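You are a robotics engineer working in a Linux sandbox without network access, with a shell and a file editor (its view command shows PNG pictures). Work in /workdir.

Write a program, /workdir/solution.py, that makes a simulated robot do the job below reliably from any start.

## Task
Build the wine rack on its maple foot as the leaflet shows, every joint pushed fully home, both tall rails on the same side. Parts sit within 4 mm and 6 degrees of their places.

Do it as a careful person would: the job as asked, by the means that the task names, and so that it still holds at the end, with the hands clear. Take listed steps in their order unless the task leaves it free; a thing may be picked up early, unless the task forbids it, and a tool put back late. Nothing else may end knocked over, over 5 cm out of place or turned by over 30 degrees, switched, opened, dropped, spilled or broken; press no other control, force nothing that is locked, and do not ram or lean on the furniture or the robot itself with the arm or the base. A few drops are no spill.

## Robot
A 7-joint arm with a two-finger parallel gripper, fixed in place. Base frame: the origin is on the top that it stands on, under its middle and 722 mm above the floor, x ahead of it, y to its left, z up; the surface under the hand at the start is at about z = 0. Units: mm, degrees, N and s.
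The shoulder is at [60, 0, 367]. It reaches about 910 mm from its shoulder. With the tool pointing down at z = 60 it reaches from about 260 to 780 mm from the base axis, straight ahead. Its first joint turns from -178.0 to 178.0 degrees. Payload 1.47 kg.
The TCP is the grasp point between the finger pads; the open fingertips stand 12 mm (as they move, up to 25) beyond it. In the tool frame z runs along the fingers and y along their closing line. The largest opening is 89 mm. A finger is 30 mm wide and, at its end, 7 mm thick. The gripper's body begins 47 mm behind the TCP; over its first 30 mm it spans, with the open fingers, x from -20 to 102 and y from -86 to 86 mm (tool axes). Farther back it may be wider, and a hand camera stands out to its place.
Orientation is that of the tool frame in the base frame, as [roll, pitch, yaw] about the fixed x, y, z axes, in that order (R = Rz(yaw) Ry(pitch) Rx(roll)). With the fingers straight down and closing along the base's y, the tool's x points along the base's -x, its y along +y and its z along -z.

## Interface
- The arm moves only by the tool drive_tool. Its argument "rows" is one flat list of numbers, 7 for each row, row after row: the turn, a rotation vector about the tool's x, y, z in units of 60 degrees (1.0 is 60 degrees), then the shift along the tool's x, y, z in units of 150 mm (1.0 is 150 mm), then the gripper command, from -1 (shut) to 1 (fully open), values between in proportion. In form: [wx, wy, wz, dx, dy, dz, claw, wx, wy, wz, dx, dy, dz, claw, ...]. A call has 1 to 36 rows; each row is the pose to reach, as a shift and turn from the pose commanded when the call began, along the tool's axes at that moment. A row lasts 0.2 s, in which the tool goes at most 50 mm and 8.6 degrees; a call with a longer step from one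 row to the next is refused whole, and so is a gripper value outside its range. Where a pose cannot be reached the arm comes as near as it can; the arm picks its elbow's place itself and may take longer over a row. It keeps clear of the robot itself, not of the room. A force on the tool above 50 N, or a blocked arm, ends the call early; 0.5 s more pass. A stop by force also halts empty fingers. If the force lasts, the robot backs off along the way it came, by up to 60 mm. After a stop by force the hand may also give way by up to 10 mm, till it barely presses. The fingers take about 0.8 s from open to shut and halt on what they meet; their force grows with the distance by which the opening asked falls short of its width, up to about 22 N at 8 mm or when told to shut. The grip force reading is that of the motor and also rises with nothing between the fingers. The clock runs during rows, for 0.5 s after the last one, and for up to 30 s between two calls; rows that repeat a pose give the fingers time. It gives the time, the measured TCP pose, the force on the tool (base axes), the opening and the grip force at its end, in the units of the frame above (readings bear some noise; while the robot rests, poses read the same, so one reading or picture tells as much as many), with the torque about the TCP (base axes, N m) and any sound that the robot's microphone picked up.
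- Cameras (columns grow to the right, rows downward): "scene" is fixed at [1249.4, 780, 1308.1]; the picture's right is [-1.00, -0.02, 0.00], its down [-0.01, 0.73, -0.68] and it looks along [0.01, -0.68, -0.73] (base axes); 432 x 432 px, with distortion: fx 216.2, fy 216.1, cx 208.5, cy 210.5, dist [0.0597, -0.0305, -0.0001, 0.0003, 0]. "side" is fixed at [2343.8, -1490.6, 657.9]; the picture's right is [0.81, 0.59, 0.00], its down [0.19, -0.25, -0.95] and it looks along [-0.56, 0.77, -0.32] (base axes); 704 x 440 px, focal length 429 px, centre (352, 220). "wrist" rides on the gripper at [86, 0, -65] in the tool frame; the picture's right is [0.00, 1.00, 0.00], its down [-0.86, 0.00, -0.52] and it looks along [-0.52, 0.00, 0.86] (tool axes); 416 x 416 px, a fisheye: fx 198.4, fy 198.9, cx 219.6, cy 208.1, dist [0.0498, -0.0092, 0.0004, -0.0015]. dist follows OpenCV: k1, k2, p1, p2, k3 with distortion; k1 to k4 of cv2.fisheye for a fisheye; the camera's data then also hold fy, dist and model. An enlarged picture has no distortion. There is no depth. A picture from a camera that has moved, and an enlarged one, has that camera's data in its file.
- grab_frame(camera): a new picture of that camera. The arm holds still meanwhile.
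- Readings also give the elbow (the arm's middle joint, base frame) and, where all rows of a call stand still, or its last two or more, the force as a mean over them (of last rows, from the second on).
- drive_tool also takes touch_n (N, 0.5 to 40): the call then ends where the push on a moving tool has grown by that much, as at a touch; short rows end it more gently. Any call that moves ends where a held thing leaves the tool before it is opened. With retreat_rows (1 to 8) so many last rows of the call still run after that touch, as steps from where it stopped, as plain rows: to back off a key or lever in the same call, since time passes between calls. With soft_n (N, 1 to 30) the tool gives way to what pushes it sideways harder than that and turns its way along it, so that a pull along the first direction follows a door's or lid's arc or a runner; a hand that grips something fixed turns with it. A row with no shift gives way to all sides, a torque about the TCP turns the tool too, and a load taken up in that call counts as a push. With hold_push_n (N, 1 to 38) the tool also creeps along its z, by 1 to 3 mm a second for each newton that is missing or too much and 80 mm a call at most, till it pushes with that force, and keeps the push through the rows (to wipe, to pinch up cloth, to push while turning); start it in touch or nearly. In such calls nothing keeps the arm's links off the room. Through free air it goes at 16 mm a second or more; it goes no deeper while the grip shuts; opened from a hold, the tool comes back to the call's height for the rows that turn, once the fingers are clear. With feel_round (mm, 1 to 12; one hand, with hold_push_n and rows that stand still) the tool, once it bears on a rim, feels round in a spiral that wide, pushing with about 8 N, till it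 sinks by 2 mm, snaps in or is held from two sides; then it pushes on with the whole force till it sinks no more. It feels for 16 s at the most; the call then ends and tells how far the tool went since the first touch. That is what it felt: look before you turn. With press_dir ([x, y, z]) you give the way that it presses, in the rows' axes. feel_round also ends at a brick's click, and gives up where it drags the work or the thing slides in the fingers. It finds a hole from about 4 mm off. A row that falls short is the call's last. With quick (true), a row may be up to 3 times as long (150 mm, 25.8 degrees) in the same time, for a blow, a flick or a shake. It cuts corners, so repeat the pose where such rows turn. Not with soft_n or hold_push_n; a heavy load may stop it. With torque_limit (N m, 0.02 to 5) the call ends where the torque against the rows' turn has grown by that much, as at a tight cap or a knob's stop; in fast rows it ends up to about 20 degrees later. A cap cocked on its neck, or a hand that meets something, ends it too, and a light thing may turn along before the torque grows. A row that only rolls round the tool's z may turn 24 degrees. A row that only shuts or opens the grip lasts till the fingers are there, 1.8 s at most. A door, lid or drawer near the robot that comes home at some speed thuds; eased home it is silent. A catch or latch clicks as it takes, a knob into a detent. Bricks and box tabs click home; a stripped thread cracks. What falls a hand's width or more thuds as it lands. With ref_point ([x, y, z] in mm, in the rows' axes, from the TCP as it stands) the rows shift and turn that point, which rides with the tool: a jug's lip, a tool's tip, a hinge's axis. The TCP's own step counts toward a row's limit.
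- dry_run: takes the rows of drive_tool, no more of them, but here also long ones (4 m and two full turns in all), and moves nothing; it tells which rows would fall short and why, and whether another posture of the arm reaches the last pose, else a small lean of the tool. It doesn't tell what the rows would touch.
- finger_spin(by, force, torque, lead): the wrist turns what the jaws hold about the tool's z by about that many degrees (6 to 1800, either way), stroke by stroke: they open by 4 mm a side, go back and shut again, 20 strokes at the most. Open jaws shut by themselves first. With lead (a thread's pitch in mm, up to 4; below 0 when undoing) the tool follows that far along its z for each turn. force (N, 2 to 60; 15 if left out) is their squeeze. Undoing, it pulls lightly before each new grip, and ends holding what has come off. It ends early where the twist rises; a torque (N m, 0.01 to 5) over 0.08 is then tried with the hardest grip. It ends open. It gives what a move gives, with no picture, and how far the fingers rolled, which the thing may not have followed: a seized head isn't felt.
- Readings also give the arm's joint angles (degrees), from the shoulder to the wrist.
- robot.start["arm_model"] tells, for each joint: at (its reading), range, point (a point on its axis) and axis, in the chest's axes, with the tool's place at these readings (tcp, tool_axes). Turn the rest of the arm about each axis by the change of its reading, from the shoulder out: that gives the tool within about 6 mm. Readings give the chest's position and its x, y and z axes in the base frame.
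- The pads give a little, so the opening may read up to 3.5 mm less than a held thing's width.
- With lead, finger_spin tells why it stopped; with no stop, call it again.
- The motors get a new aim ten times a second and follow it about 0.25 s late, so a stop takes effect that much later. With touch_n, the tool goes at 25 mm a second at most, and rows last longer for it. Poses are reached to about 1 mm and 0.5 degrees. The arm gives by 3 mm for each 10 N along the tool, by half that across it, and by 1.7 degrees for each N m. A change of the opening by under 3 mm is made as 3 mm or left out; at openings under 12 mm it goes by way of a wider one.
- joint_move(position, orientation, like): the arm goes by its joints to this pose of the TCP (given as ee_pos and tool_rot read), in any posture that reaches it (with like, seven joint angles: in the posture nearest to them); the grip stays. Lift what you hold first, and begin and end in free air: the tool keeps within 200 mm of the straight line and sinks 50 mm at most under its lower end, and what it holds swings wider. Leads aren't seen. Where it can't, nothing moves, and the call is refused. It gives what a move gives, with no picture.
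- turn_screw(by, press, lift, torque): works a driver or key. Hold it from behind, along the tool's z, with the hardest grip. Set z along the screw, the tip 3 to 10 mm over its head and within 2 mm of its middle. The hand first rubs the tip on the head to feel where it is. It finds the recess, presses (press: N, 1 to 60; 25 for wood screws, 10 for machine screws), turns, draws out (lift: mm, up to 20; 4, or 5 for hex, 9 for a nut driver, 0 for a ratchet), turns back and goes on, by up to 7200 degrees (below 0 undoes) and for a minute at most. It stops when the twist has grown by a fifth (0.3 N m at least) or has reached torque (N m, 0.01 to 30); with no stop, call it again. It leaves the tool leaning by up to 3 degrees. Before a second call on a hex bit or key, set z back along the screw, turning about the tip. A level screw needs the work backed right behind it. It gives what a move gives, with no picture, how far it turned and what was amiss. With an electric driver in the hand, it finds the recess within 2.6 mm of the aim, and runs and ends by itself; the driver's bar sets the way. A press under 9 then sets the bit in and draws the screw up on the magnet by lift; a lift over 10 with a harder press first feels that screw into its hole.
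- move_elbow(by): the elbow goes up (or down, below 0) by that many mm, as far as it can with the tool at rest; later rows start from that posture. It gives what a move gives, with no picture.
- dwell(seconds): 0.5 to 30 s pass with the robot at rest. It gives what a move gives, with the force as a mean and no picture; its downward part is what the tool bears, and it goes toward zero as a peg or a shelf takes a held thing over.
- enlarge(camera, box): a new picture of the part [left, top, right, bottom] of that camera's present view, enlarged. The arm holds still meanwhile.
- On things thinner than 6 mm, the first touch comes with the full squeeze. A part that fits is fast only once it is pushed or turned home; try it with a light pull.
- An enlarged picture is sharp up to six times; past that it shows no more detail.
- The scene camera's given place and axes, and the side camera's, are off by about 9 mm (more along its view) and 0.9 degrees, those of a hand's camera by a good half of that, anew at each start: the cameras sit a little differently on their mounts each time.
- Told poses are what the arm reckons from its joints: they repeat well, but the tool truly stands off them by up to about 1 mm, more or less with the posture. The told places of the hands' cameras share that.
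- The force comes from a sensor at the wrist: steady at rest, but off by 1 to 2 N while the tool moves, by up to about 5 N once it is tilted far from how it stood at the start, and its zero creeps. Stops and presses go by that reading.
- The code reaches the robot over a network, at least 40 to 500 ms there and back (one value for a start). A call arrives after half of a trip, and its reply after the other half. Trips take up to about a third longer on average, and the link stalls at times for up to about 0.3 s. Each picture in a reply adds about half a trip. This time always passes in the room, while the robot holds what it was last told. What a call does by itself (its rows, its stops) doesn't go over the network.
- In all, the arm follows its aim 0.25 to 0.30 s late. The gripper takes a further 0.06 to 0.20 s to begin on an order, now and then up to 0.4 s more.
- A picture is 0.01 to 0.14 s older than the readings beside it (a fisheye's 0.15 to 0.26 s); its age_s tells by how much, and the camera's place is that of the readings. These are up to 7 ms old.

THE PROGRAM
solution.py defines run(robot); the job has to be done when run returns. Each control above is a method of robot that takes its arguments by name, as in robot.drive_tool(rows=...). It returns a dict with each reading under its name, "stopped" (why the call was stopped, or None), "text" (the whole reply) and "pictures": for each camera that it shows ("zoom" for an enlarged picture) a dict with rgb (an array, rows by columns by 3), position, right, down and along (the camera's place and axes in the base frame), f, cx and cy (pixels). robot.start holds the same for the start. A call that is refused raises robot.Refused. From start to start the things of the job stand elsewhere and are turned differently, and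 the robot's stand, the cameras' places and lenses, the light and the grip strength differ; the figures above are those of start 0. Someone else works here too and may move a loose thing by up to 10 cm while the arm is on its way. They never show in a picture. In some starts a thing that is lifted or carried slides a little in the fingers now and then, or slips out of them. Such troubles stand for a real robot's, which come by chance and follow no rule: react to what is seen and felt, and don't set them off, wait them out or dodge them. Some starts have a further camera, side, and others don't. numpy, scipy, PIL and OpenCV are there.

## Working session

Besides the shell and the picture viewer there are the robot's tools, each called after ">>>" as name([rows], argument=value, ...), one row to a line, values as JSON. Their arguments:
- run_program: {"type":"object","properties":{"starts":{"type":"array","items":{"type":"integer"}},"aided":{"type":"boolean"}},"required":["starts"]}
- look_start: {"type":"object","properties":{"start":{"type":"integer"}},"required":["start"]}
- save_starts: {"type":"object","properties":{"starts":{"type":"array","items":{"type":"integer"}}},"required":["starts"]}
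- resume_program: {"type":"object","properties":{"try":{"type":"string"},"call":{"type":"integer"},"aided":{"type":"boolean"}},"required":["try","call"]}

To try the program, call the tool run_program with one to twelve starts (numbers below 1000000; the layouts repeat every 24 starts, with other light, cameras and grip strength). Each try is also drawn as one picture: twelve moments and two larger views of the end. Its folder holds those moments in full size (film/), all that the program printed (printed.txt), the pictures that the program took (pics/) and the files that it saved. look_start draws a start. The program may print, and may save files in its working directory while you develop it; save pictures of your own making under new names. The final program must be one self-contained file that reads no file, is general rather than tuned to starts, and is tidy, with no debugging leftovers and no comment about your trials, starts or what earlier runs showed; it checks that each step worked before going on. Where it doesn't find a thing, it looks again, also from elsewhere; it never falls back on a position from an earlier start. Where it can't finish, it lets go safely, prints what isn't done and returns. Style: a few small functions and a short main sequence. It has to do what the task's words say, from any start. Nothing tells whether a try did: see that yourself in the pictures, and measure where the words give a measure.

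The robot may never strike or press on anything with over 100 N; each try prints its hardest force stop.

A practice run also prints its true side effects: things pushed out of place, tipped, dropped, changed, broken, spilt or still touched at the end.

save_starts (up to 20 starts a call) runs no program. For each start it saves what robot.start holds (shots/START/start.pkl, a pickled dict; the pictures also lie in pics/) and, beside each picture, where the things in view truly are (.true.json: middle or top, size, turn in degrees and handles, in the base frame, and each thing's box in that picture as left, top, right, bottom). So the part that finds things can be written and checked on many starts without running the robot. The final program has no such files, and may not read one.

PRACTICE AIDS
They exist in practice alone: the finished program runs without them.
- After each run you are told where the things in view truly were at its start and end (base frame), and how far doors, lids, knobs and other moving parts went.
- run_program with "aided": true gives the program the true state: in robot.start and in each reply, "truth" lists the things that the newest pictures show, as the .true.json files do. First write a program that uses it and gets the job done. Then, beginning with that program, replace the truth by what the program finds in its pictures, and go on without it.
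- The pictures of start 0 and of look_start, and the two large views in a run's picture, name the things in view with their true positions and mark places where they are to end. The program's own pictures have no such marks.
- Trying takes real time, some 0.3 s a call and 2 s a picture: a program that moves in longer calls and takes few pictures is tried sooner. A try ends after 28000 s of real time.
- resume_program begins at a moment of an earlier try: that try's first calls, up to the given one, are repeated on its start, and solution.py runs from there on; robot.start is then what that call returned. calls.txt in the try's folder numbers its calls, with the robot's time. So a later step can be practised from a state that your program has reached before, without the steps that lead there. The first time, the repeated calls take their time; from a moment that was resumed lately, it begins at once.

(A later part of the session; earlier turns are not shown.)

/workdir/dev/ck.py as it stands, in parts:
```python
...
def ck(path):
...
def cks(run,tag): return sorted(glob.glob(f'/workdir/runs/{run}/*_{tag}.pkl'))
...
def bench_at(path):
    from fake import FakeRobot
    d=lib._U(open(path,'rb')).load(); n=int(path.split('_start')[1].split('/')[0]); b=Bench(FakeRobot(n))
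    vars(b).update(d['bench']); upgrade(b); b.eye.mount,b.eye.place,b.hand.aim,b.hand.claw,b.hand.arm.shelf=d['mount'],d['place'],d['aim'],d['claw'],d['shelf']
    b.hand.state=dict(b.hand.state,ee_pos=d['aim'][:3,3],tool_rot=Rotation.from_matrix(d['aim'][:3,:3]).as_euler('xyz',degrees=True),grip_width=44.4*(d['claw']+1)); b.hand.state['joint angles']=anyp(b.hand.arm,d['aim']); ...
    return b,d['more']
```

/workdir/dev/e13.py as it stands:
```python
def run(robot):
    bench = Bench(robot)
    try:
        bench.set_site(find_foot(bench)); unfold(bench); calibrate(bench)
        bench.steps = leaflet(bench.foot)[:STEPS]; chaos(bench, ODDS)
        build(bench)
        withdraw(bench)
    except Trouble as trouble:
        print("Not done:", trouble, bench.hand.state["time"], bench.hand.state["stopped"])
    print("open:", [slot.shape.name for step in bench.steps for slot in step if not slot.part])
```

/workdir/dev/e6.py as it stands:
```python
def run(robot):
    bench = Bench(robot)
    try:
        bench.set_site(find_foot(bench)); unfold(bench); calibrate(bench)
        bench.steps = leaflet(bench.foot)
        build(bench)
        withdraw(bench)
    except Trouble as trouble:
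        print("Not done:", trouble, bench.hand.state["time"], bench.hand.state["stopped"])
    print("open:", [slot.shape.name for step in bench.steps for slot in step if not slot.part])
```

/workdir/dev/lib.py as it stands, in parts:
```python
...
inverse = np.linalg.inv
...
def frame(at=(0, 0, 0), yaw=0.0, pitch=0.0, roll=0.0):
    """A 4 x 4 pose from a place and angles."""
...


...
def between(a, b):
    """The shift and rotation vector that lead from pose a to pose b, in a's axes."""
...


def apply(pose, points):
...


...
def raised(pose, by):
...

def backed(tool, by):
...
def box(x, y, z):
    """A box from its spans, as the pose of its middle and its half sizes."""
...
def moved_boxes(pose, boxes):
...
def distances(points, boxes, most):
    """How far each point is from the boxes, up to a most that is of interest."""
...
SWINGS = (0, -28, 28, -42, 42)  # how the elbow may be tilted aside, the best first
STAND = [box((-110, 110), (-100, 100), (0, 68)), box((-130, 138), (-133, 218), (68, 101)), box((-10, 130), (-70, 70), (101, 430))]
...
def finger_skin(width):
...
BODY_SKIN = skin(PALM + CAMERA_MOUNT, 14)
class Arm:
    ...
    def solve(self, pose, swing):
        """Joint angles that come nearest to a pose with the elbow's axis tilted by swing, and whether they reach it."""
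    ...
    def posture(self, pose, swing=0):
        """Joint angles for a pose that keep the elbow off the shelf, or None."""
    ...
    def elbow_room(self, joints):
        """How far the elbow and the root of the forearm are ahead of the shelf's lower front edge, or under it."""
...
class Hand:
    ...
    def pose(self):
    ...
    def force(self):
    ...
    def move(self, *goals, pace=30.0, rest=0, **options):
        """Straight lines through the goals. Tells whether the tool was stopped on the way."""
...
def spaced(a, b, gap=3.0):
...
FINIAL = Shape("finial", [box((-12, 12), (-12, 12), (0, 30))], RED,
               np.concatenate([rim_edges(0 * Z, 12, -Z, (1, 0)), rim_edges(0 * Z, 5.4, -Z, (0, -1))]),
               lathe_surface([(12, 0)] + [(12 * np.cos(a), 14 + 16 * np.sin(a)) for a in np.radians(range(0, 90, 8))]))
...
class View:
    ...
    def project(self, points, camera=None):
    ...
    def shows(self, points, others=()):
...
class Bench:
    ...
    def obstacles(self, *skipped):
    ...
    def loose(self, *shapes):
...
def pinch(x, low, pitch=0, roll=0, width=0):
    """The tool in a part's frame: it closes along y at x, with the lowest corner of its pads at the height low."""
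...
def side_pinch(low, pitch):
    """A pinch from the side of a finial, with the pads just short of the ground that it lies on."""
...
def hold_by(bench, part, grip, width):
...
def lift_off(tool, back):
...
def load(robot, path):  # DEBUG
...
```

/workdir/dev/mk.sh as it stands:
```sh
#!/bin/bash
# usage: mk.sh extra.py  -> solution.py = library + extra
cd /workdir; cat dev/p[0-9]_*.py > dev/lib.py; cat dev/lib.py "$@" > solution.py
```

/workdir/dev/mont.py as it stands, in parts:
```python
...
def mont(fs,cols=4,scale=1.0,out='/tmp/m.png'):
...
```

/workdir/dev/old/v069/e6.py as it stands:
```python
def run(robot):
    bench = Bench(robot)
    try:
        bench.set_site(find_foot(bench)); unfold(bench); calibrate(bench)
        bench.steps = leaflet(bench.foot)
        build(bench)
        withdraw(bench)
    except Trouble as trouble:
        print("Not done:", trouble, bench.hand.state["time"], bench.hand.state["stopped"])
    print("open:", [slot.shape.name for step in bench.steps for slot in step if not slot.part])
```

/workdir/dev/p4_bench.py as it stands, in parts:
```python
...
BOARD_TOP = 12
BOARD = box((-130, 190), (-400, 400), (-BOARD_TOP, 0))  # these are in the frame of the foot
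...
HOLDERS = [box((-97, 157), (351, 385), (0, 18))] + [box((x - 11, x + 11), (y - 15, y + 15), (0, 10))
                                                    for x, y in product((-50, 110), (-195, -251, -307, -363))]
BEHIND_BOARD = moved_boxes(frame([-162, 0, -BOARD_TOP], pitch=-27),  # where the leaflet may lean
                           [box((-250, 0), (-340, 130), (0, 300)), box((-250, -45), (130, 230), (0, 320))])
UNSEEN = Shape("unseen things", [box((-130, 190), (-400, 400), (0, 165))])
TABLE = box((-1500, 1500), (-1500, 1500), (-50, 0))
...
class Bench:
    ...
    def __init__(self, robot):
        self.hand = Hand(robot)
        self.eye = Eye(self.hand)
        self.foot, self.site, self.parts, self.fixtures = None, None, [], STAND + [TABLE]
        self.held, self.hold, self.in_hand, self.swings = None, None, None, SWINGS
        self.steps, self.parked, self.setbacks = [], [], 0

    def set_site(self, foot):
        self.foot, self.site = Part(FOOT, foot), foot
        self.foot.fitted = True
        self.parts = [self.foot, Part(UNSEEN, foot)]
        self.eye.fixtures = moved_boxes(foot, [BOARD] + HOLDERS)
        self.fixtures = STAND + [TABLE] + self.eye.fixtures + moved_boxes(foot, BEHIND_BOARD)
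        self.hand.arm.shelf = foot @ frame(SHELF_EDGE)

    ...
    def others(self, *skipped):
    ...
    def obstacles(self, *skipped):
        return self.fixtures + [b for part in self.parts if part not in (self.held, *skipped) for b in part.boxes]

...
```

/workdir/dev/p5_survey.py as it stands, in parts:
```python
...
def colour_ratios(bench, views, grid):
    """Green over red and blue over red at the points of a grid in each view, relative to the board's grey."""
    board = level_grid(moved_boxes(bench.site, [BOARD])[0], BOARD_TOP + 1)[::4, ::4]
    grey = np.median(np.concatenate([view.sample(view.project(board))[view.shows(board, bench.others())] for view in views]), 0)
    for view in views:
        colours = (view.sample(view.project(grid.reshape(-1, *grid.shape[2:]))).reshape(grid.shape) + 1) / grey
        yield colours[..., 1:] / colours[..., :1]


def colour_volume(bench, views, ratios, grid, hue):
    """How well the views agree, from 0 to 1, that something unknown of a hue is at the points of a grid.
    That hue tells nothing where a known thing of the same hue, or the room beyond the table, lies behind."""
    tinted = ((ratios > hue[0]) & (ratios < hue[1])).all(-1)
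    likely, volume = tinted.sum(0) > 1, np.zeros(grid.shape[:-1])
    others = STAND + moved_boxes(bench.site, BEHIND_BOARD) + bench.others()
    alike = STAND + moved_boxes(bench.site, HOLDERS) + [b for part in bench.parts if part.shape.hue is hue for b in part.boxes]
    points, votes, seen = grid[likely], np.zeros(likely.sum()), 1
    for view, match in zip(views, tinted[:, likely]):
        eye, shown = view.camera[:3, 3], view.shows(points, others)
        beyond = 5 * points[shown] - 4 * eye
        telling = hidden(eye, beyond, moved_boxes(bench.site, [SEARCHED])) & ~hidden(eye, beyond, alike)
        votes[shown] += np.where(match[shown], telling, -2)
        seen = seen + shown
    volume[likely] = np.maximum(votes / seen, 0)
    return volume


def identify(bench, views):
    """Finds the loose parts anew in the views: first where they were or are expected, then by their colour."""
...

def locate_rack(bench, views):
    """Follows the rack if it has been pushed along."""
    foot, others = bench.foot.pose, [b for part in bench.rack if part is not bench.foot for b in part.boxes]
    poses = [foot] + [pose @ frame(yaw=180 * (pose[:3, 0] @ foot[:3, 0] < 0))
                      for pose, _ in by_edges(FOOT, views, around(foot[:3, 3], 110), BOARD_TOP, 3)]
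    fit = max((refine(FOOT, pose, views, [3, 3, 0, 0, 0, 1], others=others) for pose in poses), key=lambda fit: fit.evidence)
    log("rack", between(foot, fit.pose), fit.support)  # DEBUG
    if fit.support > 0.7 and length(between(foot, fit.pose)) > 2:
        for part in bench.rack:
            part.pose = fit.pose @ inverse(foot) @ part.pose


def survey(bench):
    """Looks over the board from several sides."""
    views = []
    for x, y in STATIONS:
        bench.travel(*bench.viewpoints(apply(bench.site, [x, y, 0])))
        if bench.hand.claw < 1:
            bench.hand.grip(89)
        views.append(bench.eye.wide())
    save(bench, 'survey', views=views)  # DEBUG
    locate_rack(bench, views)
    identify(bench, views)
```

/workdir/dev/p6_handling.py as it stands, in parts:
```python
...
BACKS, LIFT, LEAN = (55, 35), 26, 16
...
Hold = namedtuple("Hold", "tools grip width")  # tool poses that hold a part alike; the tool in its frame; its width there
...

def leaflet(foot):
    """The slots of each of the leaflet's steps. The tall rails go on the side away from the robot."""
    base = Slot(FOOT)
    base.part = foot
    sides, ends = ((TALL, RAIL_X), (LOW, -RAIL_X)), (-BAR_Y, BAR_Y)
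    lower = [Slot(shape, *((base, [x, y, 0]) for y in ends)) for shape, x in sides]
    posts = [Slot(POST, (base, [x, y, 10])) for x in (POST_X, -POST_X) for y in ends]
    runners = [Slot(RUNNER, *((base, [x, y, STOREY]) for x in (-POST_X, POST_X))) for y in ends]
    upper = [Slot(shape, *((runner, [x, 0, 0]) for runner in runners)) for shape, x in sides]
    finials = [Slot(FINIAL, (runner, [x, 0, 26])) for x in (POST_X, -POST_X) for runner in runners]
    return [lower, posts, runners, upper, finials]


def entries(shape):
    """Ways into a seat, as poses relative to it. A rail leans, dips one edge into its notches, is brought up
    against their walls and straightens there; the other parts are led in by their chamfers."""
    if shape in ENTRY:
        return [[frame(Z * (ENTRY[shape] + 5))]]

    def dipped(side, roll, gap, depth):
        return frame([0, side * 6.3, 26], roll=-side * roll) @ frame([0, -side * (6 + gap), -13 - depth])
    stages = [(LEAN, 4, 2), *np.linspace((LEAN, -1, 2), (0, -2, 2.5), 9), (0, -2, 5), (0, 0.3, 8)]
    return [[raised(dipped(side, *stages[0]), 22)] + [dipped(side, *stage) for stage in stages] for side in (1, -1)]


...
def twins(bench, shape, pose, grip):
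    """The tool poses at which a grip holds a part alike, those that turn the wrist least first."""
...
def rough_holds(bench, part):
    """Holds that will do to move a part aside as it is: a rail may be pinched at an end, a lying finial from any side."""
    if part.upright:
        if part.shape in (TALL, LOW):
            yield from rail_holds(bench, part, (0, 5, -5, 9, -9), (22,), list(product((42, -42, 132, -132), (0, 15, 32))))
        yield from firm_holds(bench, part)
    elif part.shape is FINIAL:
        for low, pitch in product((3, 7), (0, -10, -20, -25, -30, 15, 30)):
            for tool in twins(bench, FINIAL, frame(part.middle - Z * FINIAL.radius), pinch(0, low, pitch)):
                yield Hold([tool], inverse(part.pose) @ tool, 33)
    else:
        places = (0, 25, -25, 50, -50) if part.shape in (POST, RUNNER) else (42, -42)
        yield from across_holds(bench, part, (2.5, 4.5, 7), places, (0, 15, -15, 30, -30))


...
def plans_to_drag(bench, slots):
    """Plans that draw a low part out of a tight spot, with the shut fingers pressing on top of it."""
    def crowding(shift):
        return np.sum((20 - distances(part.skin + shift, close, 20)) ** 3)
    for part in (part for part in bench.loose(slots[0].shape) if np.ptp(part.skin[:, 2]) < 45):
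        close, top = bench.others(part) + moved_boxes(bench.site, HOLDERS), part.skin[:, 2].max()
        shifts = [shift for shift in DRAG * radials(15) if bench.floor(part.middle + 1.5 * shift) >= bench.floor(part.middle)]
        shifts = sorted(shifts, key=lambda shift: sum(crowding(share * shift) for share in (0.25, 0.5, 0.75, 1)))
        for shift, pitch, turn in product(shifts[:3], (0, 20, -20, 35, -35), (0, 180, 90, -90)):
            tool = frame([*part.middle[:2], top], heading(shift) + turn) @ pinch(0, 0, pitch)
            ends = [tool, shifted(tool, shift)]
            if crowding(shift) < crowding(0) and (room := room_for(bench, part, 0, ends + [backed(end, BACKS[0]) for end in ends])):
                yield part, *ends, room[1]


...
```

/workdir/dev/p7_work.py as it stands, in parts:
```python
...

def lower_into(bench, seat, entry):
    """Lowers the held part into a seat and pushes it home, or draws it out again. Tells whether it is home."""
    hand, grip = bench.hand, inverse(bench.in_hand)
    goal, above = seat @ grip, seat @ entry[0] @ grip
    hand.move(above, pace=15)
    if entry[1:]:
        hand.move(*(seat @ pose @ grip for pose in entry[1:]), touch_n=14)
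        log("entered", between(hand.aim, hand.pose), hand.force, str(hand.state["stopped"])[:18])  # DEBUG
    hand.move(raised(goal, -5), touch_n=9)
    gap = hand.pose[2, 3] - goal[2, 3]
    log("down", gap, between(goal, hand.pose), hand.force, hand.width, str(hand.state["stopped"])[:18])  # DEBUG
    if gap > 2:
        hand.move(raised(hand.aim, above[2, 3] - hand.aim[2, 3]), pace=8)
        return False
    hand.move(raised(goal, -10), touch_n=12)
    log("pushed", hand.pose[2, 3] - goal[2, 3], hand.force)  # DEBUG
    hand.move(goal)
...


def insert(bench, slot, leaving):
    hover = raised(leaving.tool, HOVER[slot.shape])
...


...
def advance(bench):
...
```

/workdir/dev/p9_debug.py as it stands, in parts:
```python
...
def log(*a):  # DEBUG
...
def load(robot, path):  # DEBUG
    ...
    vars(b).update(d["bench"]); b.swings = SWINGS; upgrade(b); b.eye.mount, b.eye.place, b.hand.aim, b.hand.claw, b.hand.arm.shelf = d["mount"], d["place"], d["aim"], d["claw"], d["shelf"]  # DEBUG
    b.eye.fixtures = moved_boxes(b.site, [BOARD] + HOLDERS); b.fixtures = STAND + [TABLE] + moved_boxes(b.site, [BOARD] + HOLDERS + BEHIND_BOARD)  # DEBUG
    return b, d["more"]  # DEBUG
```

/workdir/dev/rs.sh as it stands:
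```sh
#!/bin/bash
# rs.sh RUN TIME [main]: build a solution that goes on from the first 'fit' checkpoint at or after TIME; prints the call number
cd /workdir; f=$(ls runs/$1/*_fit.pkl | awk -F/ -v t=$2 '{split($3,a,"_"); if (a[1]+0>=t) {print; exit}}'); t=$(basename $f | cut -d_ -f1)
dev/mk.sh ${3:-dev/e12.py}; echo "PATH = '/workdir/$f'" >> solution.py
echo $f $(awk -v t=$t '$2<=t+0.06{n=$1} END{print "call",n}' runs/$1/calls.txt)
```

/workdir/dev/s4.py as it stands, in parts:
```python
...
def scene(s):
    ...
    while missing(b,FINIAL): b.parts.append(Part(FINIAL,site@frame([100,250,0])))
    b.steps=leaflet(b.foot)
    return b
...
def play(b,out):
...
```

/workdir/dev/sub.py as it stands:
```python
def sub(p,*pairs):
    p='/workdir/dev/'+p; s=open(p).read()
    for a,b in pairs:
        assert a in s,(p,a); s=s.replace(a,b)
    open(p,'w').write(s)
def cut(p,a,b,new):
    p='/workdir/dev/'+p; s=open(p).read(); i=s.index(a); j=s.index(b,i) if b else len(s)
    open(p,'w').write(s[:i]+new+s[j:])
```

View /tmp/a.png

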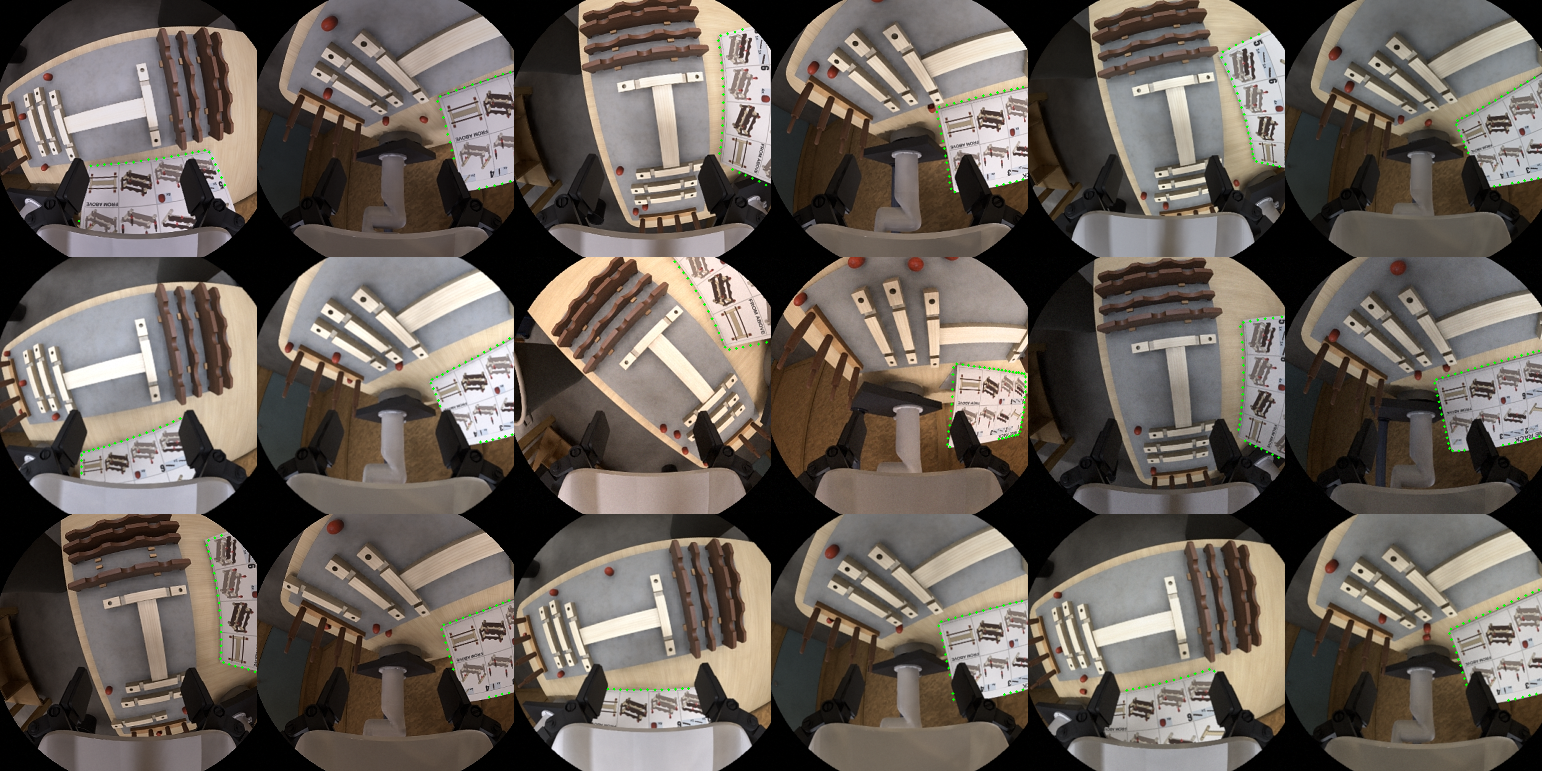

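```bash
cd /workdir/dev; export OMP_NUM_THREADS=1 OPENBLAS_NUM_THREADS=1; python - <<'EOF'
from sub import *
sub('p4_bench.py',
('''BEHIND_BOARD = moved_boxes(frame([-162, 0, -BOARD_TOP], pitch=-27),  # where the leaflet may lean
                           [box((-250, 0), (-340, 130), (0, 300)), box((-250, -45), (130, 230), (0, 320))])
''','''SHEET, SHEET_LEAN = (420, 297), -27
BEHIND_BOARD = moved_boxes(frame([-162, 0, -BOARD_TOP], pitch=SHEET_LEAN),  # where the leaflet may lean
                           [box((-250, 0), (-360, 130), (0, 300)), box((-250, -45), (130, 250), (0, 320))])
'''),
('''self.foot, self.site, self.parts, self.fixtures = None, None, [], STAND + [TABLE]''','''self.foot, self.site, self.parts, self.leaflet = None, None, [], []'''),
('''        self.eye.fixtures = moved_boxes(foot, [BOARD] + HOLDERS)
        self.fixtures = STAND + [TABLE] + self.eye.fixtures + moved_boxes(foot, BEHIND_BOARD)
''','''        self.eye.fixtures, self.leaflet = moved_boxes(foot, [BOARD] + HOLDERS), moved_boxes(foot, BEHIND_BOARD)
'''),
('''        return self.fixtures + [b for part''','''        fixtures = STAND + [TABLE] + self.eye.fixtures + self.leaflet
        return fixtures + [b for part'''))
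sub('p5_survey.py',
('others = STAND + moved_boxes(bench.site, BEHIND_BOARD) + bench.others()','others = STAND + bench.leaflet + bench.others()'),
('''def survey(bench):''','''def locate_leaflet(bench, views):
    """Finds the leaflet as a leaning sheet that is white along the inside of its border and not along the outside."""
    def border(out):
        corners = np.array([[0, y * (SHEET[0] / 2 + out), SHEET[1] / 2 + z * (SHEET[1] / 2 + out)]
                            for y, z in ((-1, -1), (1, -1), (1, 1), (-1, 1), (-1, -1))])
        return np.concatenate([spaced(a, b, 30) for a, b in zip(corners, corners[1:])])
    borders = [border(out) for out in (-20, -6, 6, 20)]
    signs = np.concatenate([np.full(len(points), sign) for points, sign in zip(borders, (1, 1, -1, -1))])
    poses = [bench.site @ frame([x, y, -BOARD_TOP], yaw, SHEET_LEAN)
             for x, y, yaw in product(range(-280, -130, 10), range(-200, 100, 10), range(-24, 25, 4))]
    grid = np.array([apply(pose, np.concatenate(borders)) for pose in poses])
    grid[..., 2] = np.maximum(grid[..., 2], 1)
    scores = sum((np.sign(ratios[..., 1] - 0.9) * view.shows(grid, STAND)) @ signs
                 for view, ratios in zip(views, colour_ratios(bench, views, grid)))
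    log("leaflet", between(bench.site, poses[scores.argmax()]), scores.max(), len(signs))  # DEBUG
    if scores.max() > 1.2 * len(signs):
        bench.leaflet = moved_boxes(poses[scores.argmax()], [box((-250, 12), (-SHEET[0] / 2 - 15, SHEET[0] / 2 + 15), (0, SHEET[1] + 15))])


def survey(bench):'''),
('''    locate_rack(bench, views)
    identify''','''    locate_rack(bench, views)
    locate_leaflet(bench, views)
    identify'''),
('grid.reshape(-1, *grid.shape[2:])','grid.reshape(-1, *grid.shape[-2:])'))
sub('p6_handling.py',('def leaflet(foot):','def leaflet_steps(foot):'))
sub('p9_debug.py',("; b.fixtures = STAND + [TABLE] + moved_boxes(b.site, [BOARD] + HOLDERS + BEHIND_BOARD)","; b.leaflet = b.leaflet or moved_boxes(b.site, BEHIND_BOARD)"),('leaflet(b.foot)','leaflet_steps(b.foot)'))
sub('ck.py',("b.fixtures=STAND+[TABLE]+moved_boxes(b.site,[BOARD]+HOLDERS+BEHIND_BOARD)","b.eye.fixtures=moved_boxes(b.site,[BOARD]+HOLDERS); b.leaflet=b.leaflet or moved_boxes(b.site,BEHIND_BOARD)"))
for f in ('e6.py','e13.py'): sub(f,('leaflet(bench','leaflet_steps(bench'))
sub('s4.py',('leaflet(b.foot)','leaflet_steps(b.foot)'))
EOF
./mk.sh dev/e6.py; cat > t42.py <<'EOF'
from ck import *
import s4
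def one(run):
    f=cks(run,'survey')[0]; b,_=bench_at(f); d,vs=ck(f); b.parts=b.rack; t=time.time(); out=[]
    lib.log=lambda *a: out.append(' '.join(str(x) for x in a)) if a[0] in('leaflet',) else None
    locate_leaflet(b,vs); out.append(f'{time.time()-t:.1f}s'); identify(b,vs); b.steps=leaflet_steps(b.foot)
    s4.VERB=len(sys.argv)<3; s4.play(b,out)
    return run+' '+'\n   '.join(x[:200] for x in out)
if __name__=='__main__':
    from multiprocessing import Pool
    with Pool(2) as P:
        for r in P.imap(one,sys.argv[1:]): print(r,flush=True)
EOF
python -W ignore t42.py 070_start2422
```

```text
070_start2422 leaflet [-170.   -100.    -12.     -0.94  -26.99   -3.93] 487.0 192
   6.0s
   tall rail[ 375. -585.] p0 r0 x0 z55 o28/28 b55/55 sw 0/0 legs1 0.1s
   low rail[ 375. -641.] p0 r0 x0 z44 o28/28 b55/55 sw 0/0 legs1 0.5s
   post[480. -22.] p0 r-0 x0 z140 o26/26 b55/55 sw 0/0 legs4 from [136. 368. 168.] 98,313,188 50,270,217 74,231,199 93,190,189 102,112,201 93,30,210 102,-52,204 93,-130,189 4.3s
   post[410. -22.] p0 r-0 x0 z140 o26/26 b35/55 sw 0/0 legs3 from [ 65. 369. 168.] 62,319,171 50,270,177 72,270,182 93,270,189 100,202,191 93,130,189 5.4s
   post[340. -22.] p-30 r-0 x2 z144 o26/26 b55/55 sw 0/0 legs5 from [ -3. 368. 172.] 8,321,184 12,270,197 -40,221,193 -92,188,194 -84,108,194 -92,28,194 -100,-5,200 -112,-35,205 -99,-88,201 -92,-132,194 
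   post[270. -22.] p-30 r-0 x2 z144 o26/26 b55/55 sw 0/0 legs3 from [-73. 368. 172.] -61,322,185 -58,270,197 -80,269,193 -92,270,194 -85,201,190 -92,128,194 5.6s
   runner[ 375. -200.] p15 r-0 x1 z32 o40/40 b55/55 sw 0/0 legs3 8.1s
   runner[ 375. -143.] p-15 r-0 x-1 z32 o40/40 b55/55 sw 0/0 legs2 6.0s
   tall rail[ 375. -697.] p-15 r-6 x-1 z58 o28/28 b55/55 sw 0/0 legs2 1.9s
   low rail[ 375. -753.] p32 r17 x-45 z56 o32/32 b55/55 sw 0/0 legs2 4.3s
   finial[ 506. -245.] p-10 r-0 x-0 z30 o40/28 b55/55 sw 0/0 noinland legs4 from [161. 145.  56.] 127,207,157 73,270,225 87,210,229 93,145,237 99,77,239 93,8,237 101,-65,231 93,-130,217 1.0s
   finial[421. -82.] p0 r-0 x0 z28 o40/40 b55/55 sw 0/0 legs3 from [ 76. 309.  54.] 64,289,69 50,270,83 78,267,145 93,270,214 99,202,216 93,130,214 0.8s
   finial[ 216. -102.] p-20 r-0 x-1 z31 o40/30 b55/55 sw 0/0 legs5 from [-130.  289.   57.] -125,279,70 -120,270,84 -112,256,122 -102,252,177 -95,222,197 -94,190,218 -87,112,214 -94,30,218 -86,-54,224 -9
   NONE finial [(array([ 125., -198.,   11.]), np.False_)]
```

```bash
cd /workdir/dev; export OMP_NUM_THREADS=1 OPENBLAS_NUM_THREADS=1; cat > t40.py <<'EOF'
from ck import *
import collections
f=cks('070_start2422','survey')[0]; b,_=bench_at(f); d,vs=ck(f); b.parts=b.rack; locate_leaflet(b,vs); L=b.leaflet
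for t in (100,):
    p=[f for f in cks('070_start2422','fit') if float(f.split('/')[-1].split('_')[0])>=t][0]
    b,_=bench_at(p); b.leaflet=L; part=[q for q in b.loose(FINIAL) if not q.upright][0]; arm=b.hand.arm
    print(p,part.middle, part.pose[:3,2])
    names=['stand0','stand1','stand2','table','board']+['holder']*9+['leaf0']
    C=collections.Counter()
    for yaw,pitch,roll in product(range(0,360,15),range(-60,61,10),(0,10,-10,20,-20)):
        tool=frame(part.middle-Z*12,yaw)@pinch(0,3,pitch,roll); poses=[backed(tool,35),tool,*lift_off(tool,35)]
        bl=[]
        for i,o in enumerate(b.obstacles(part)):
            if i==3: continue
            d=min(distances(apply(q,BODY_SKIN),[o],20).min() for q in poses); e=min(distances(apply(q,finger_skin(39)),[o],20).min() for q in poses)
            if d<7 or e<2: bl.append((names[i] if i<len(names) else i,round(d),round(e)))
        if len(bl)>0: C[str([x[0] for x in bl])]+=1; continue
        sw=[s for s in SWINGS if all(arm.posture(q,s) is not None for q in poses)]
        if not sw: C['reach']+=1; print('   ',yaw,pitch,roll,[(arm.solve(tool,s)[1],arm.solve(tool,s)[0].round(),round(arm.elbow_room(arm.solve(tool,s)[0]))) for s in (0,)]) if roll==0 else 0; continue
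        print(yaw,pitch,roll,sw,bl, arm.posture(tool,sw[0]).round())
    print(C.most_common(6))
EOF
python -W ignore t40.py | cut -c1-160 | tail -60
```

```text
leaflet [-170.   -100.    -12.     -0.94  -26.99   -3.93] 487.0 192
/workdir/runs/070_start2422/0104.1_fit.pkl [ 125.51 -197.68   10.86] [0.97 0.25 0.  ]
165 40 20 [-42] [] [ 36.  58. -49. 153.  44.  39. 141.]
180 50 10 [-28, -42] [] [ 18.  46. -41. 151.   5.  36. 154.]
180 50 20 [-42] [] [ 40.  62. -46. 151.  35.  40. 144.]
[("['leaf0']", 568), ("['stand1', 'leaf0']", 250), ("['stand0', 'stand1', 'stand2']", 225), ("['stand1']", 110), ("['stand1', 'stand2']", 86), ("['board', 'leaf
```

```bash
cd /workdir/dev; export OMP_NUM_THREADS=1 OPENBLAS_NUM_THREADS=1; cat > t43.py <<'EOF'
from ck import *
import collections
f=cks('070_start2422','survey')[0]; b,_=bench_at(f); d,vs=ck(f); b.parts=b.rack; locate_leaflet(b,vs); L=b.leaflet
p=[f for f in cks('070_start2422','fit') if float(f.split('/')[-1].split('_')[0])>=100][0]
b,_=bench_at(p); b.leaflet=L; part=[q for q in b.loose(FINIAL) if not q.upright][0]; arm=b.hand.arm
names=['stand0','stand1','stand2','table','board']+['holder']*9+['leaf0']+[q.shape.name for q in b.parts if q is not part for _ in q.boxes]
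def show(tag,tool,w):
    poses=[backed(tool,35),tool,*lift_off(tool,35)]; bl=[]
    for i,o in enumerate(b.obstacles(part)):
        d=min(distances(apply(q,BODY_SKIN),[o],20).min() for q in poses); e=min(distances(apply(q,finger_skin(w)),[o],20).min() for q in poses)
        if d<7 or e<2: bl.append((names[i],round(d),round(e)))
    print(tag,bl,[(s,arm.solve(tool,s)[1],arm.solve(tool,s)[0].round()) for s in (0,-42)])
for pitch in (50,60,70):
    for tool in hold_by(b,part,side_pinch(-2,pitch),24).tools[:1]: show(('side',pitch,tool[:3,2]),tool,30)
for yaw,pitch in product((150,165,180,195),(30,40,50,60)): show((yaw,pitch),frame(part.middle-Z*12,yaw)@pinch(0,3,pitch),39)
EOF
python -W ignore t43.py | sed 's/array//g; s/np\.\(True\|False\)_/\1/g; s/  */ /g' | cut -c1-230
```

```text
leaflet [-170. -100. -12. -0.94 -26.99 -3.93] 487.0 192
('side', 50, ([-0.62, -0.16, -0.77])) [('stand1', 8, 0), ('table', 3, 2), ('board', 0, 20), ('runner', 0, 20)] [(0, True, ([-44., 25., -1., 156., -60., 39., 1.])), (-42, True, ([ 35., 53., -47., 158., 44., 29., -73.]))]
('side', 60, ([-0.48, -0.12, -0.87])) [('stand1', 8, 0), ('table', 20, 2)] [(0, True, ([-54., 20., -1., 161., -70., 29., 1.])), (-42, True, ([ 18., 37., -42., 166., 31., 12., -69.]))]
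('side', 70, ([-0.33, -0.08, -0.94])) [('stand1', 8, 0)] [(0, True, ([-66., 18., -1., 163., -83., 20., 2.])), (-42, False, ([ -5., 26., -44., 169., -14., -1., -48.]))]
(150, 30) [('leaf0', 0, 0)] [(0, False, ([-57., 22., -4., 155., -26., 32., 163.])), (-42, True, ([ 20., 54., -58., 152., 58., 49., 114.]))]
(150, 40) [('leaf0', 0, 0)] [(0, False, ([-53., 28., -3., 147., -22., 44., 163.])), (-42, True, ([ 16., 58., -55., 144., 46., 56., 123.]))]
(150, 50) [('leaf0', 0, 0)] [(0, False, ([-50., 35., -3., 138., -19., 56., 163.])), (-42, True, ([ 12., 62., -52., 136., 38., 64., 129.]))]
(150, 60) [('board', 5, 20), ('leaf0', 0, 0), ('foot', 0, 20)] [(0, False, ([-47., 44., -3., 128., -17., 67., 163.])), (-42, True, ([ 8., 68., -49., 127., 32., 74., 133.]))]
(165, 30) [('leaf0', 2, 0)] [(0, False, ([-55., 21., -4., 157., -40., 31., 163.])), (-42, True, ([ 26., 55., -56., 155., 60., 43., 105.]))]
(165, 40) [('leaf0', 1, 0)] [(0, False, ([-49., 27., -3., 150., -33., 42., 163.])), (-42, True, ([ 24., 58., -54., 148., 46., 49., 116.]))]
(165, 50) [('leaf0', 0, 0), ('foot', 7, 20)] [(0, False, ([-44., 34., -3., 142., -28., 53., 163.])), (-42, True, ([ 21., 62., -51., 141., 37., 57., 124.]))]
(165, 60) [('board', 5, 20), ('leaf0', 0, 0), ('foot', 0, 20), ('runner', 1, 20)] [(0, False, ([-40., 42., -4., 133., -25., 64., 163.])), (-42, True, ([ 18., 68., -49., 132., 30., 66., 129.]))]
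(180, 30) [('stand1', 13, 0), ('leaf0', 12, 0)] [(0, False, ([-54., 20., -3., 159., -55., 29., 163.])), (-42, True, ([ 31., 53., -53., 158., 62., 35., 96.]))]
(180, 40) [('leaf0', 13, 0)] [(0, False, ([-45., 26., -3., 153., -46., 40., 163.])), (-42, True, ([ 32., 57., -52., 153., 47., 41., 110.]))]
(180, 50) [('leaf0', 14, 0)] [(0, False, ([-38., 33., -4., 146., -39., 50., 163.])), (-42, True, ([ 31., 62., -50., 146., 37., 49., 119.]))]
(180, 60) [('board', 5, 20), ('leaf0', 15, 0), ('foot', 4, 20), ('runner', 0, 20)] [(0, False, ([-33., 40., -4., 138., -34., 60., 163.])), (-42, True, ([ 30., 68., -48., 138., 30., 58., 125.]))]
(195, 30) [('stand1', 7, 0)] [(0, False, ([-54., 20., -2., 161., -71., 29., 163.])), (-42, True, ([ 14., 35., -43., 167., 20., 10., 117.]))]
(195, 40) [('stand1', 7, 0)] [(0, False, ([-42., 24., -3., 157., -61., 38., 163.])), (-42, True, ([ 34., 51., -46., 159., 42., 27., 108.]))]
(195, 50) [('stand1', 7, 0)] [(0, False, ([-33., 31., -4., 151., -52., 47., 163.])), (-42, True, ([ 39., 60., -47., 153., 36., 38., 116.]))]
(195, 60) [('stand1', 12, 1), ('board', 5, 20), ('runner', 2, 20), ('runner', 5, 20), ('finial', 4, 17)] [(0, False, ([-26., 39., -5., 144., -45., 56., 163.])), (-42, True, ([ 40., 68., -45., 145., 30., 48., 123.]))]
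```

```bash
cd /workdir/dev; export OMP_NUM_THREADS=1 OPENBLAS_NUM_THREADS=1; cat > t44.py <<'EOF'
from ck import *
ims=[]
for run in ('070_start2422','070_start2400','070_start2405','070_start2423'):
    d,vs=ck(cks(run,'survey')[0])
    for v in (vs[4],vs[6]):
        k=3; im=cv2.resize(np.ascontiguousarray(v.rgb[:,:,::-1]),None,fx=k,fy=k,interpolation=cv2.INTER_CUBIC); im=cv2.convertScaleAbs(im,alpha=1.5,beta=10)
        for m,h in STAND[1:2]:
            C=np.array(list(product((-1,1),repeat=3)))
            for a in C:
                for c in C:
                    if (a!=c).sum()==1:
                        for p in v.project(apply(m,spaced(a*h,c*h,8))): cv2.circle(im,tuple(int((x+.5)*k) for x in p),2,(0,255,0),-1)
        c=(v.project(np.array([[130,-80,60.]]))[0]*k).astype(int).clip(260,416*k-260); ims.append(im[c[1]-260:c[1]+260,c[0]-260:c[0]+260])
mont(ims,4,0.9,'/tmp/a.png')
EOF
python -W ignore t44.py
```

```text
(no output)
```

View /tmp/a.png

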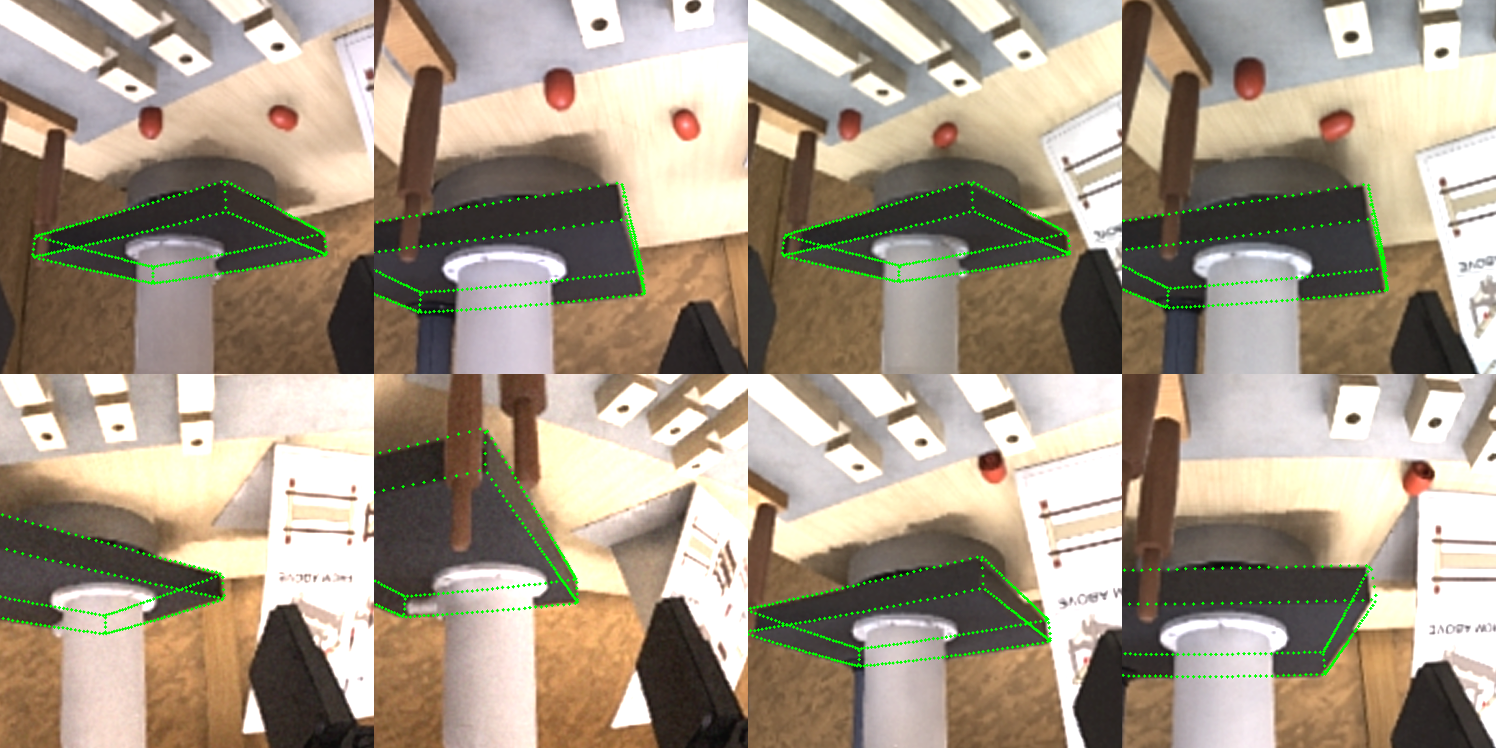

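```bash
cd /workdir/dev; export OMP_NUM_THREADS=1 OPENBLAS_NUM_THREADS=1; python - <<'EOF'
from sub import *
sub('p6_handling.py',
('''        for low, pitch in product((3, 7), (0, -10, -20, -25, -30, 15, 30)):
            for tool in twins(bench, FINIAL, frame(part.middle - Z * FINIAL.radius), pinch(0, low, pitch)):
                yield Hold([tool], inverse(part.pose) @ tool, 33)
''','''        body = apply(part.pose, FINIAL.surface[0].reshape(-1, 3))
        for (low, yaw), pitch in product(((3, 0), (7, 7.5)), (0, -10, -20, -25, -30, 15, 30, 40, 50)):
            for tool in twins(bench, FINIAL, frame(part.middle - Z * FINIAL.radius, yaw), pinch(0, low, pitch)):
                yield Hold([tool], inverse(part.pose) @ tool, 2 * np.abs((body - part.middle) @ tool[:3, 1]).max())
'''),
('close, top = bench.others(part) + moved_boxes(bench.site, HOLDERS), part','close, top = bench.others(part) + moved_boxes(bench.site, HOLDERS) + bench.leaflet, part'))
sub('p5_survey.py',('[box((-250, 12), (-SHEET[0] / 2 - 15, SHEET[0] / 2 + 15), (0, SHEET[1] + 15))]','[box((-250, 10), (-SHEET[0] / 2 - 10, SHEET[0] / 2 + 10), (0, SHEET[1] + 10))]'))
EOF
./mk.sh dev/e6.py; python -W ignore t42.py 070_start2422 | grep -v "post\|rail\|runner"; python -W ignore t42.py 070_start2423 070_start2400 070_start2402 070_start2405 070_start2407 070_start2408 070_start2417 070_start2421 070_start2410 | cut -c1-130 | grep -v "runner.*sw 0/0\|^   [0-9.]*s$"
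```

```text
070_start2422 leaflet [-170.   -100.    -12.     -0.94  -26.99   -3.93] 487.0 192
   6.5s
   PARK finial[ 125. -198.]L p60 r0 x-24 z17 o36/36 b55/55 sw 0/0 noinland legs4 from [-217.  193.   49.] -177,191,86 -151,197,100 -58,121,116 29,89,115 -4,59,145 -41,32,175 10,-102,115 29,-231,75 -> [  
   finial[ 375. -627.]L p90 r0 x-15 z19 o40/40 b55/55 sw 0/0 legs4 from [  33. -235.   53.] 33,-236,68 33,-235,82 33,-236,112 33,-235,142 -9,-232,217 34,-239,405 79,-186,300 104,-119,206 2.3s
   finial[ 506. -245.] p-10 r-0 x-0 z30 o40/28 b55/55 sw 0/0 noinland legs2 from [161. 145.  56.] 120,204,157 61,268,225 82,201,218 93,130,217 0.7s
   finial[421. -82.] p0 r-0 x0 z28 o40/40 b55/55 sw 0/0 legs5 from [ 76. 309.  54.] 64,289,69 50,270,83 35,256,125 7,245,189 3,142,214 -41,36,240 -67,32,227 -93,30,215 -88,-50,212 -93,-130,215 1.5s
   finial[ 216. -102.] p15 r-0 x1 z31 o40/28 b55/55 sw 42/-42 legs5 from [-129.  289.   56.] -107,272,83 -68,289,133 -162,325,76 -127,270,104 -146,260,150 -170,245,210 -155,214,191 -74,112,311 -71,120,26
070_start2423 leaflet [-190.    -50.    -12.     -0.94  -26.99   -3.93] 519.0 192
   PARK finial[ 190. -172.]L p70 r0 x-19 z16 o49/49 b35/55 sw 0/0 legs4 -> [  30. -237.   12.] 2.8s
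   finial[ 374. -576.]L p80 r0 x-17 z23 o40/40 b55/55 sw 0/0 legs3 1.3s
070_start2400 leaflet [-220.      0.    -12.      3.77  -26.82   15.7 ] 502.0 192
   PARK finial[ 156. -116.]L p60 r0 x-20 z17 o52/52 b55/55 sw 0/0 noinland legs2 -> [120. 253.  12.] 2.0s
   finial[ 466. -138.]L p60 r-0 x-19 z29 o40/40 b55/55 sw 0/0 legs4 1.6s
070_start2402 leaflet [-250.    -10.    -12.      2.83  -26.9    11.78] 466.0 192
   finial[280.  22.] p-20 r0 x-1 z31 o28/30 b35/55 sw 0/-28 noinland legs4 6.9s
070_start2405 leaflet [-210.   -140.    -12.     -3.77  -26.82  -15.7 ] 431.0 192
070_start2407 leaflet [-220.   30.  -12.   -0.  -27.    0.] 532.0 192
   PARK finial[305. -20.] p-20 r0 x-7 z31 o34/28 b35/55 sw 0/0 legs7 -> [  30. -237.   15.] 5.5s
   finial[255.  58.] p-20 r0 x-1 z31 o40/30 b55/55 sw -28/-28 noinland legs3 19.0s
070_start2408 leaflet [-240.  -80.  -12.    0.  -27.    0.] 393.0 192
   PARK tall rail[ 373. -696.] p32 r0 x-45 z73 o22/28 b55/55 sw 0/0 legs1 -> [  30. -223.   33.] 18.8s
   finial[379.  43.]L p70 r0 x-19 z26 o40/40 b55/55 sw 0/0 legs4 1.2s
   finial[202. -98.] p-20 r-0 x-1 z31 o40/30 b55/55 sw -28/-28 legs4 4.7s
070_start2417 leaflet [-240.    -30.    -12.     -2.83  -26.9   -11.78] 397.0 192
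   finial[426.  35.]L p70 r-0 x-19 z26 o40/40 b55/55 sw 0/0 legs4 0.9s
   finial[ 236. -114.] p-10 r0 x-0 z30 o40/28 b55/55 sw -28/-28 legs5 10.2s
070_start2421 leaflet [-200.    -10.    -12.      0.94  -26.99    3.93] 509.0 192
   PARK finial[ 160. -109.]L p60 r0 x-20 z15 o46/46 b55/55 sw 0/0 noinland legs2 -> [120. 253.  12.] 2.5s
   finial[ 466. -138.]L p70 r0 x-19 z26 o40/40 b55/35 sw 0/0 legs4 1.5s
070_start2410 leaflet [-240.     30.    -12.      1.88  -26.96    7.85] 514.0 192
   finial[ 552. -321.]L p60 r-0 x-19 z29 o40/40 b55/55 sw 0/0 noinland legs2 1.3s
```

```bash
cd /workdir/dev; export OMP_NUM_THREADS=1 OPENBLAS_NUM_THREADS=1; python - <<'EOF'
from sub import *
sub('p6_handling.py',
('''    """Ways into a seat, as poses relative to it. A rail leans, dips one edge into its notches, is brought up
    against their walls and straightens there; the other parts are led in by their chamfers."""''',
'''    """Ways into a seat, as poses relative to it. A rail leans, dips one edge into its notches until it rests on their
    rims, is brought up against their walls and straightens there; the other parts are led in by their chamfers."""'''),
('stages = [(LEAN, 4, 2), *np.linspace((LEAN, -1, 2), (0, -2, 2.5), 9), (0, -2, 5), (0, 0.3, 8)]','stages = [(LEAN, 4, 2.6), *np.linspace((LEAN, -1, 2.3), (0, -2, 2.8), 9), (0, -2, 5), (0, 0.3, 8)]'))
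cut('p7_work.py','def lower_into','def insert','''def feel_down(hand, pose, beyond, force):
    """Goes down through a pose until the push has grown by a force. Gives how far above the pose the tool ends."""
    hand.move(raised(pose, -beyond), touch_n=force)
    return hand.pose[2, 3] - pose[2, 3]


def lower_into(bench, seat, entry):
    """Lowers the held part into a seat and pushes it home, or draws it out again. Tells whether it is home."""
    hand, grip = bench.hand, inverse(bench.in_hand)
    goal, above, *stages = (seat @ pose @ grip for pose in (np.eye(4), *entry))
    hand.move(above, pace=15)
    if stages and (high := feel_down(hand, stages[0], 12, 8)) < 9:
        log("rests", high, between(stages[0], hand.pose), hand.force, str(hand.state["stopped"])[:18])  # DEBUG
        goal = raised(goal, high)
        hand.move(*(raised(pose, high) for pose in stages), touch_n=14)
        log("entered", between(hand.aim, hand.pose), hand.force, str(hand.state["stopped"])[:18])  # DEBUG
    gap = feel_down(hand, goal, 6, 9)
    log("down", gap, between(goal, hand.pose), hand.force, hand.width, str(hand.state["stopped"])[:18])  # DEBUG
    if gap > 3:
        hand.move(raised(hand.aim, above[2, 3] - hand.aim[2, 3]), pace=8)
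        return False
    hand.move(raised(goal, feel_down(hand, goal, 11, 12)))
    log("pushed", hand.pose[2, 3] - goal[2, 3], hand.force)  # DEBUG
    return True


''')
EOF
cat > e14.py <<'EOF'
def run(robot):
    bench, more = load(robot, PATH); bench.setbacks, bench.parked = 0, []
    try:
        advance(bench)
    except Trouble as trouble:
        print("Not done:", trouble, bench.hand.state["time"], bench.hand.state["stopped"])
    print("".join(l for l in open("log.txt") if l.split()[0] in ("in", "rests", "entered", "down", "pushed", "verify")).replace("  ", " ").replace("  ", " "))
EOF
./rs.sh 070_start2410 521 dev/e14.py
```

```text
runs/070_start2410/0521.9_fit.pkl call 332
```

>>> resume_program(try="070_start2410", call=334)

```text
start 2410: the program ran to its end; ended at 582 s after 38 calls; force stops 0; side effects: none; picture: runs/071_start2410/film.png
truly, at the start (base frame, mm): tall notched rail middle [375.0, -585.0, 45.0], turned 180.0 degrees; low scalloped rail middle [375.0, -641.0, 35.0], turned 180.0 degrees; notched maple runner middle [301.0, -203.0, 25.0], turned 96.0 degrees; tall notched rail middle [375.0, -697.0, 45.0], turned 180.0 degrees; low scalloped rail middle [375.0, -753.0, 35.0], turned 180.0 degrees; notched maple runner middle [375.0, -143.0, 25.0], turned 90.0 degrees; turned walnut post middle [480.0, -22.0, 89.0], turned 90.0 degrees; red finial middle [531.0, -108.0, 27.0], turned -36.0 degrees; turned walnut post middle [410.0, -22.0, 89.0], turned 90.0 degrees; red finial middle [517.0, -229.0, 27.0], turned -102.0 degrees; turned walnut post middle [340.0, -22.0, 89.0], turned 90.0 degrees; red finial middle [552.0, -322.0, 12.0], turned -75.0 degrees; turned walnut post middle [270.0, -22.0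, 89.0], turned 90.0 degrees; red finial middle [486.0, -75.0, 27.0], turned 100.0 degrees; wine rack parts board middle [375.0, -390.0, 15.0], turned 90.0 degrees; maple rack foot middle [345.0, -390.0, 25.0], turned 90.0 degrees
truly, at the end (base frame, mm): tall notched rail middle [406.0, -389.0, 45.0], turned 90.0 degrees; low scalloped rail middle [285.0, -390.0, 35.0], turned 90.0 degrees; notched maple runner middle [345.0, -259.0, 146.0], turned 90.0 degrees; tall notched rail middle [406.0, -389.0, 166.0], turned -90.0 degrees; low scalloped rail middle [286.0, -389.0, 156.0], turned -90.0 degrees; notched maple runner middle [347.0, -519.0, 146.0], turned 90.0 degrees; turned walnut post middle [439.0, -519.0, 97.0], turned 30.0 degrees; red finial middle [531.0, -108.0, 27.0], turned -36.0 degrees; turned walnut post middle [438.0, -259.0, 97.0], turned 60.0 degrees; red finial middle [517.0, -229.0, 27.0], turned -102.0 degrees; turned walnut post middle [253.0, -519.0, 97.0], turned 19.0 degrees; red finial middle [552.0, -322.0, 12.0], turned -75.0 degrees; turned walnut post middle [252.0, -259.0, 97.0], turned 31.0 degrees; red finial middle [486.0, -75.0, 27.0], turned 100.0 degrees; maple rack foot middle [346.0, -389.0, 25.0], turned 90.0 degrees; wine rack parts board middle [375.0, -390.0, 15.0], turned 90.0 degrees
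in hand [-0.46 -0.09 -0.03 0.05 -0. 0.12] 0.82 [-1.54 -0.03 3.49 0.03 -0.07 0.12] 0.92 12.0
rests -1.64 [-0.9 0.5 1.28 -0.27 0.28 -0.02] [0.2 0.1 0.9] stopped in row 2: 
entered [-0.54 0.3 0.19 0.52 -0.33 0.02] [-0.4 0.6 -0.8] None
down 1.16 [ 0.39 -0. -1.12 0.52 -0.03 0.02] [-0.6 0.7 0.8] 12.0 stopped in row 1: 
pushed 1.16 [-0.2 -0.3 -0.3]
verify [ 0.23 0.17 0.32 0.06 -0. 0.11] 0.94 [0.9389312977099237, 0.8222222222222222, 0.7945205479452054]
```

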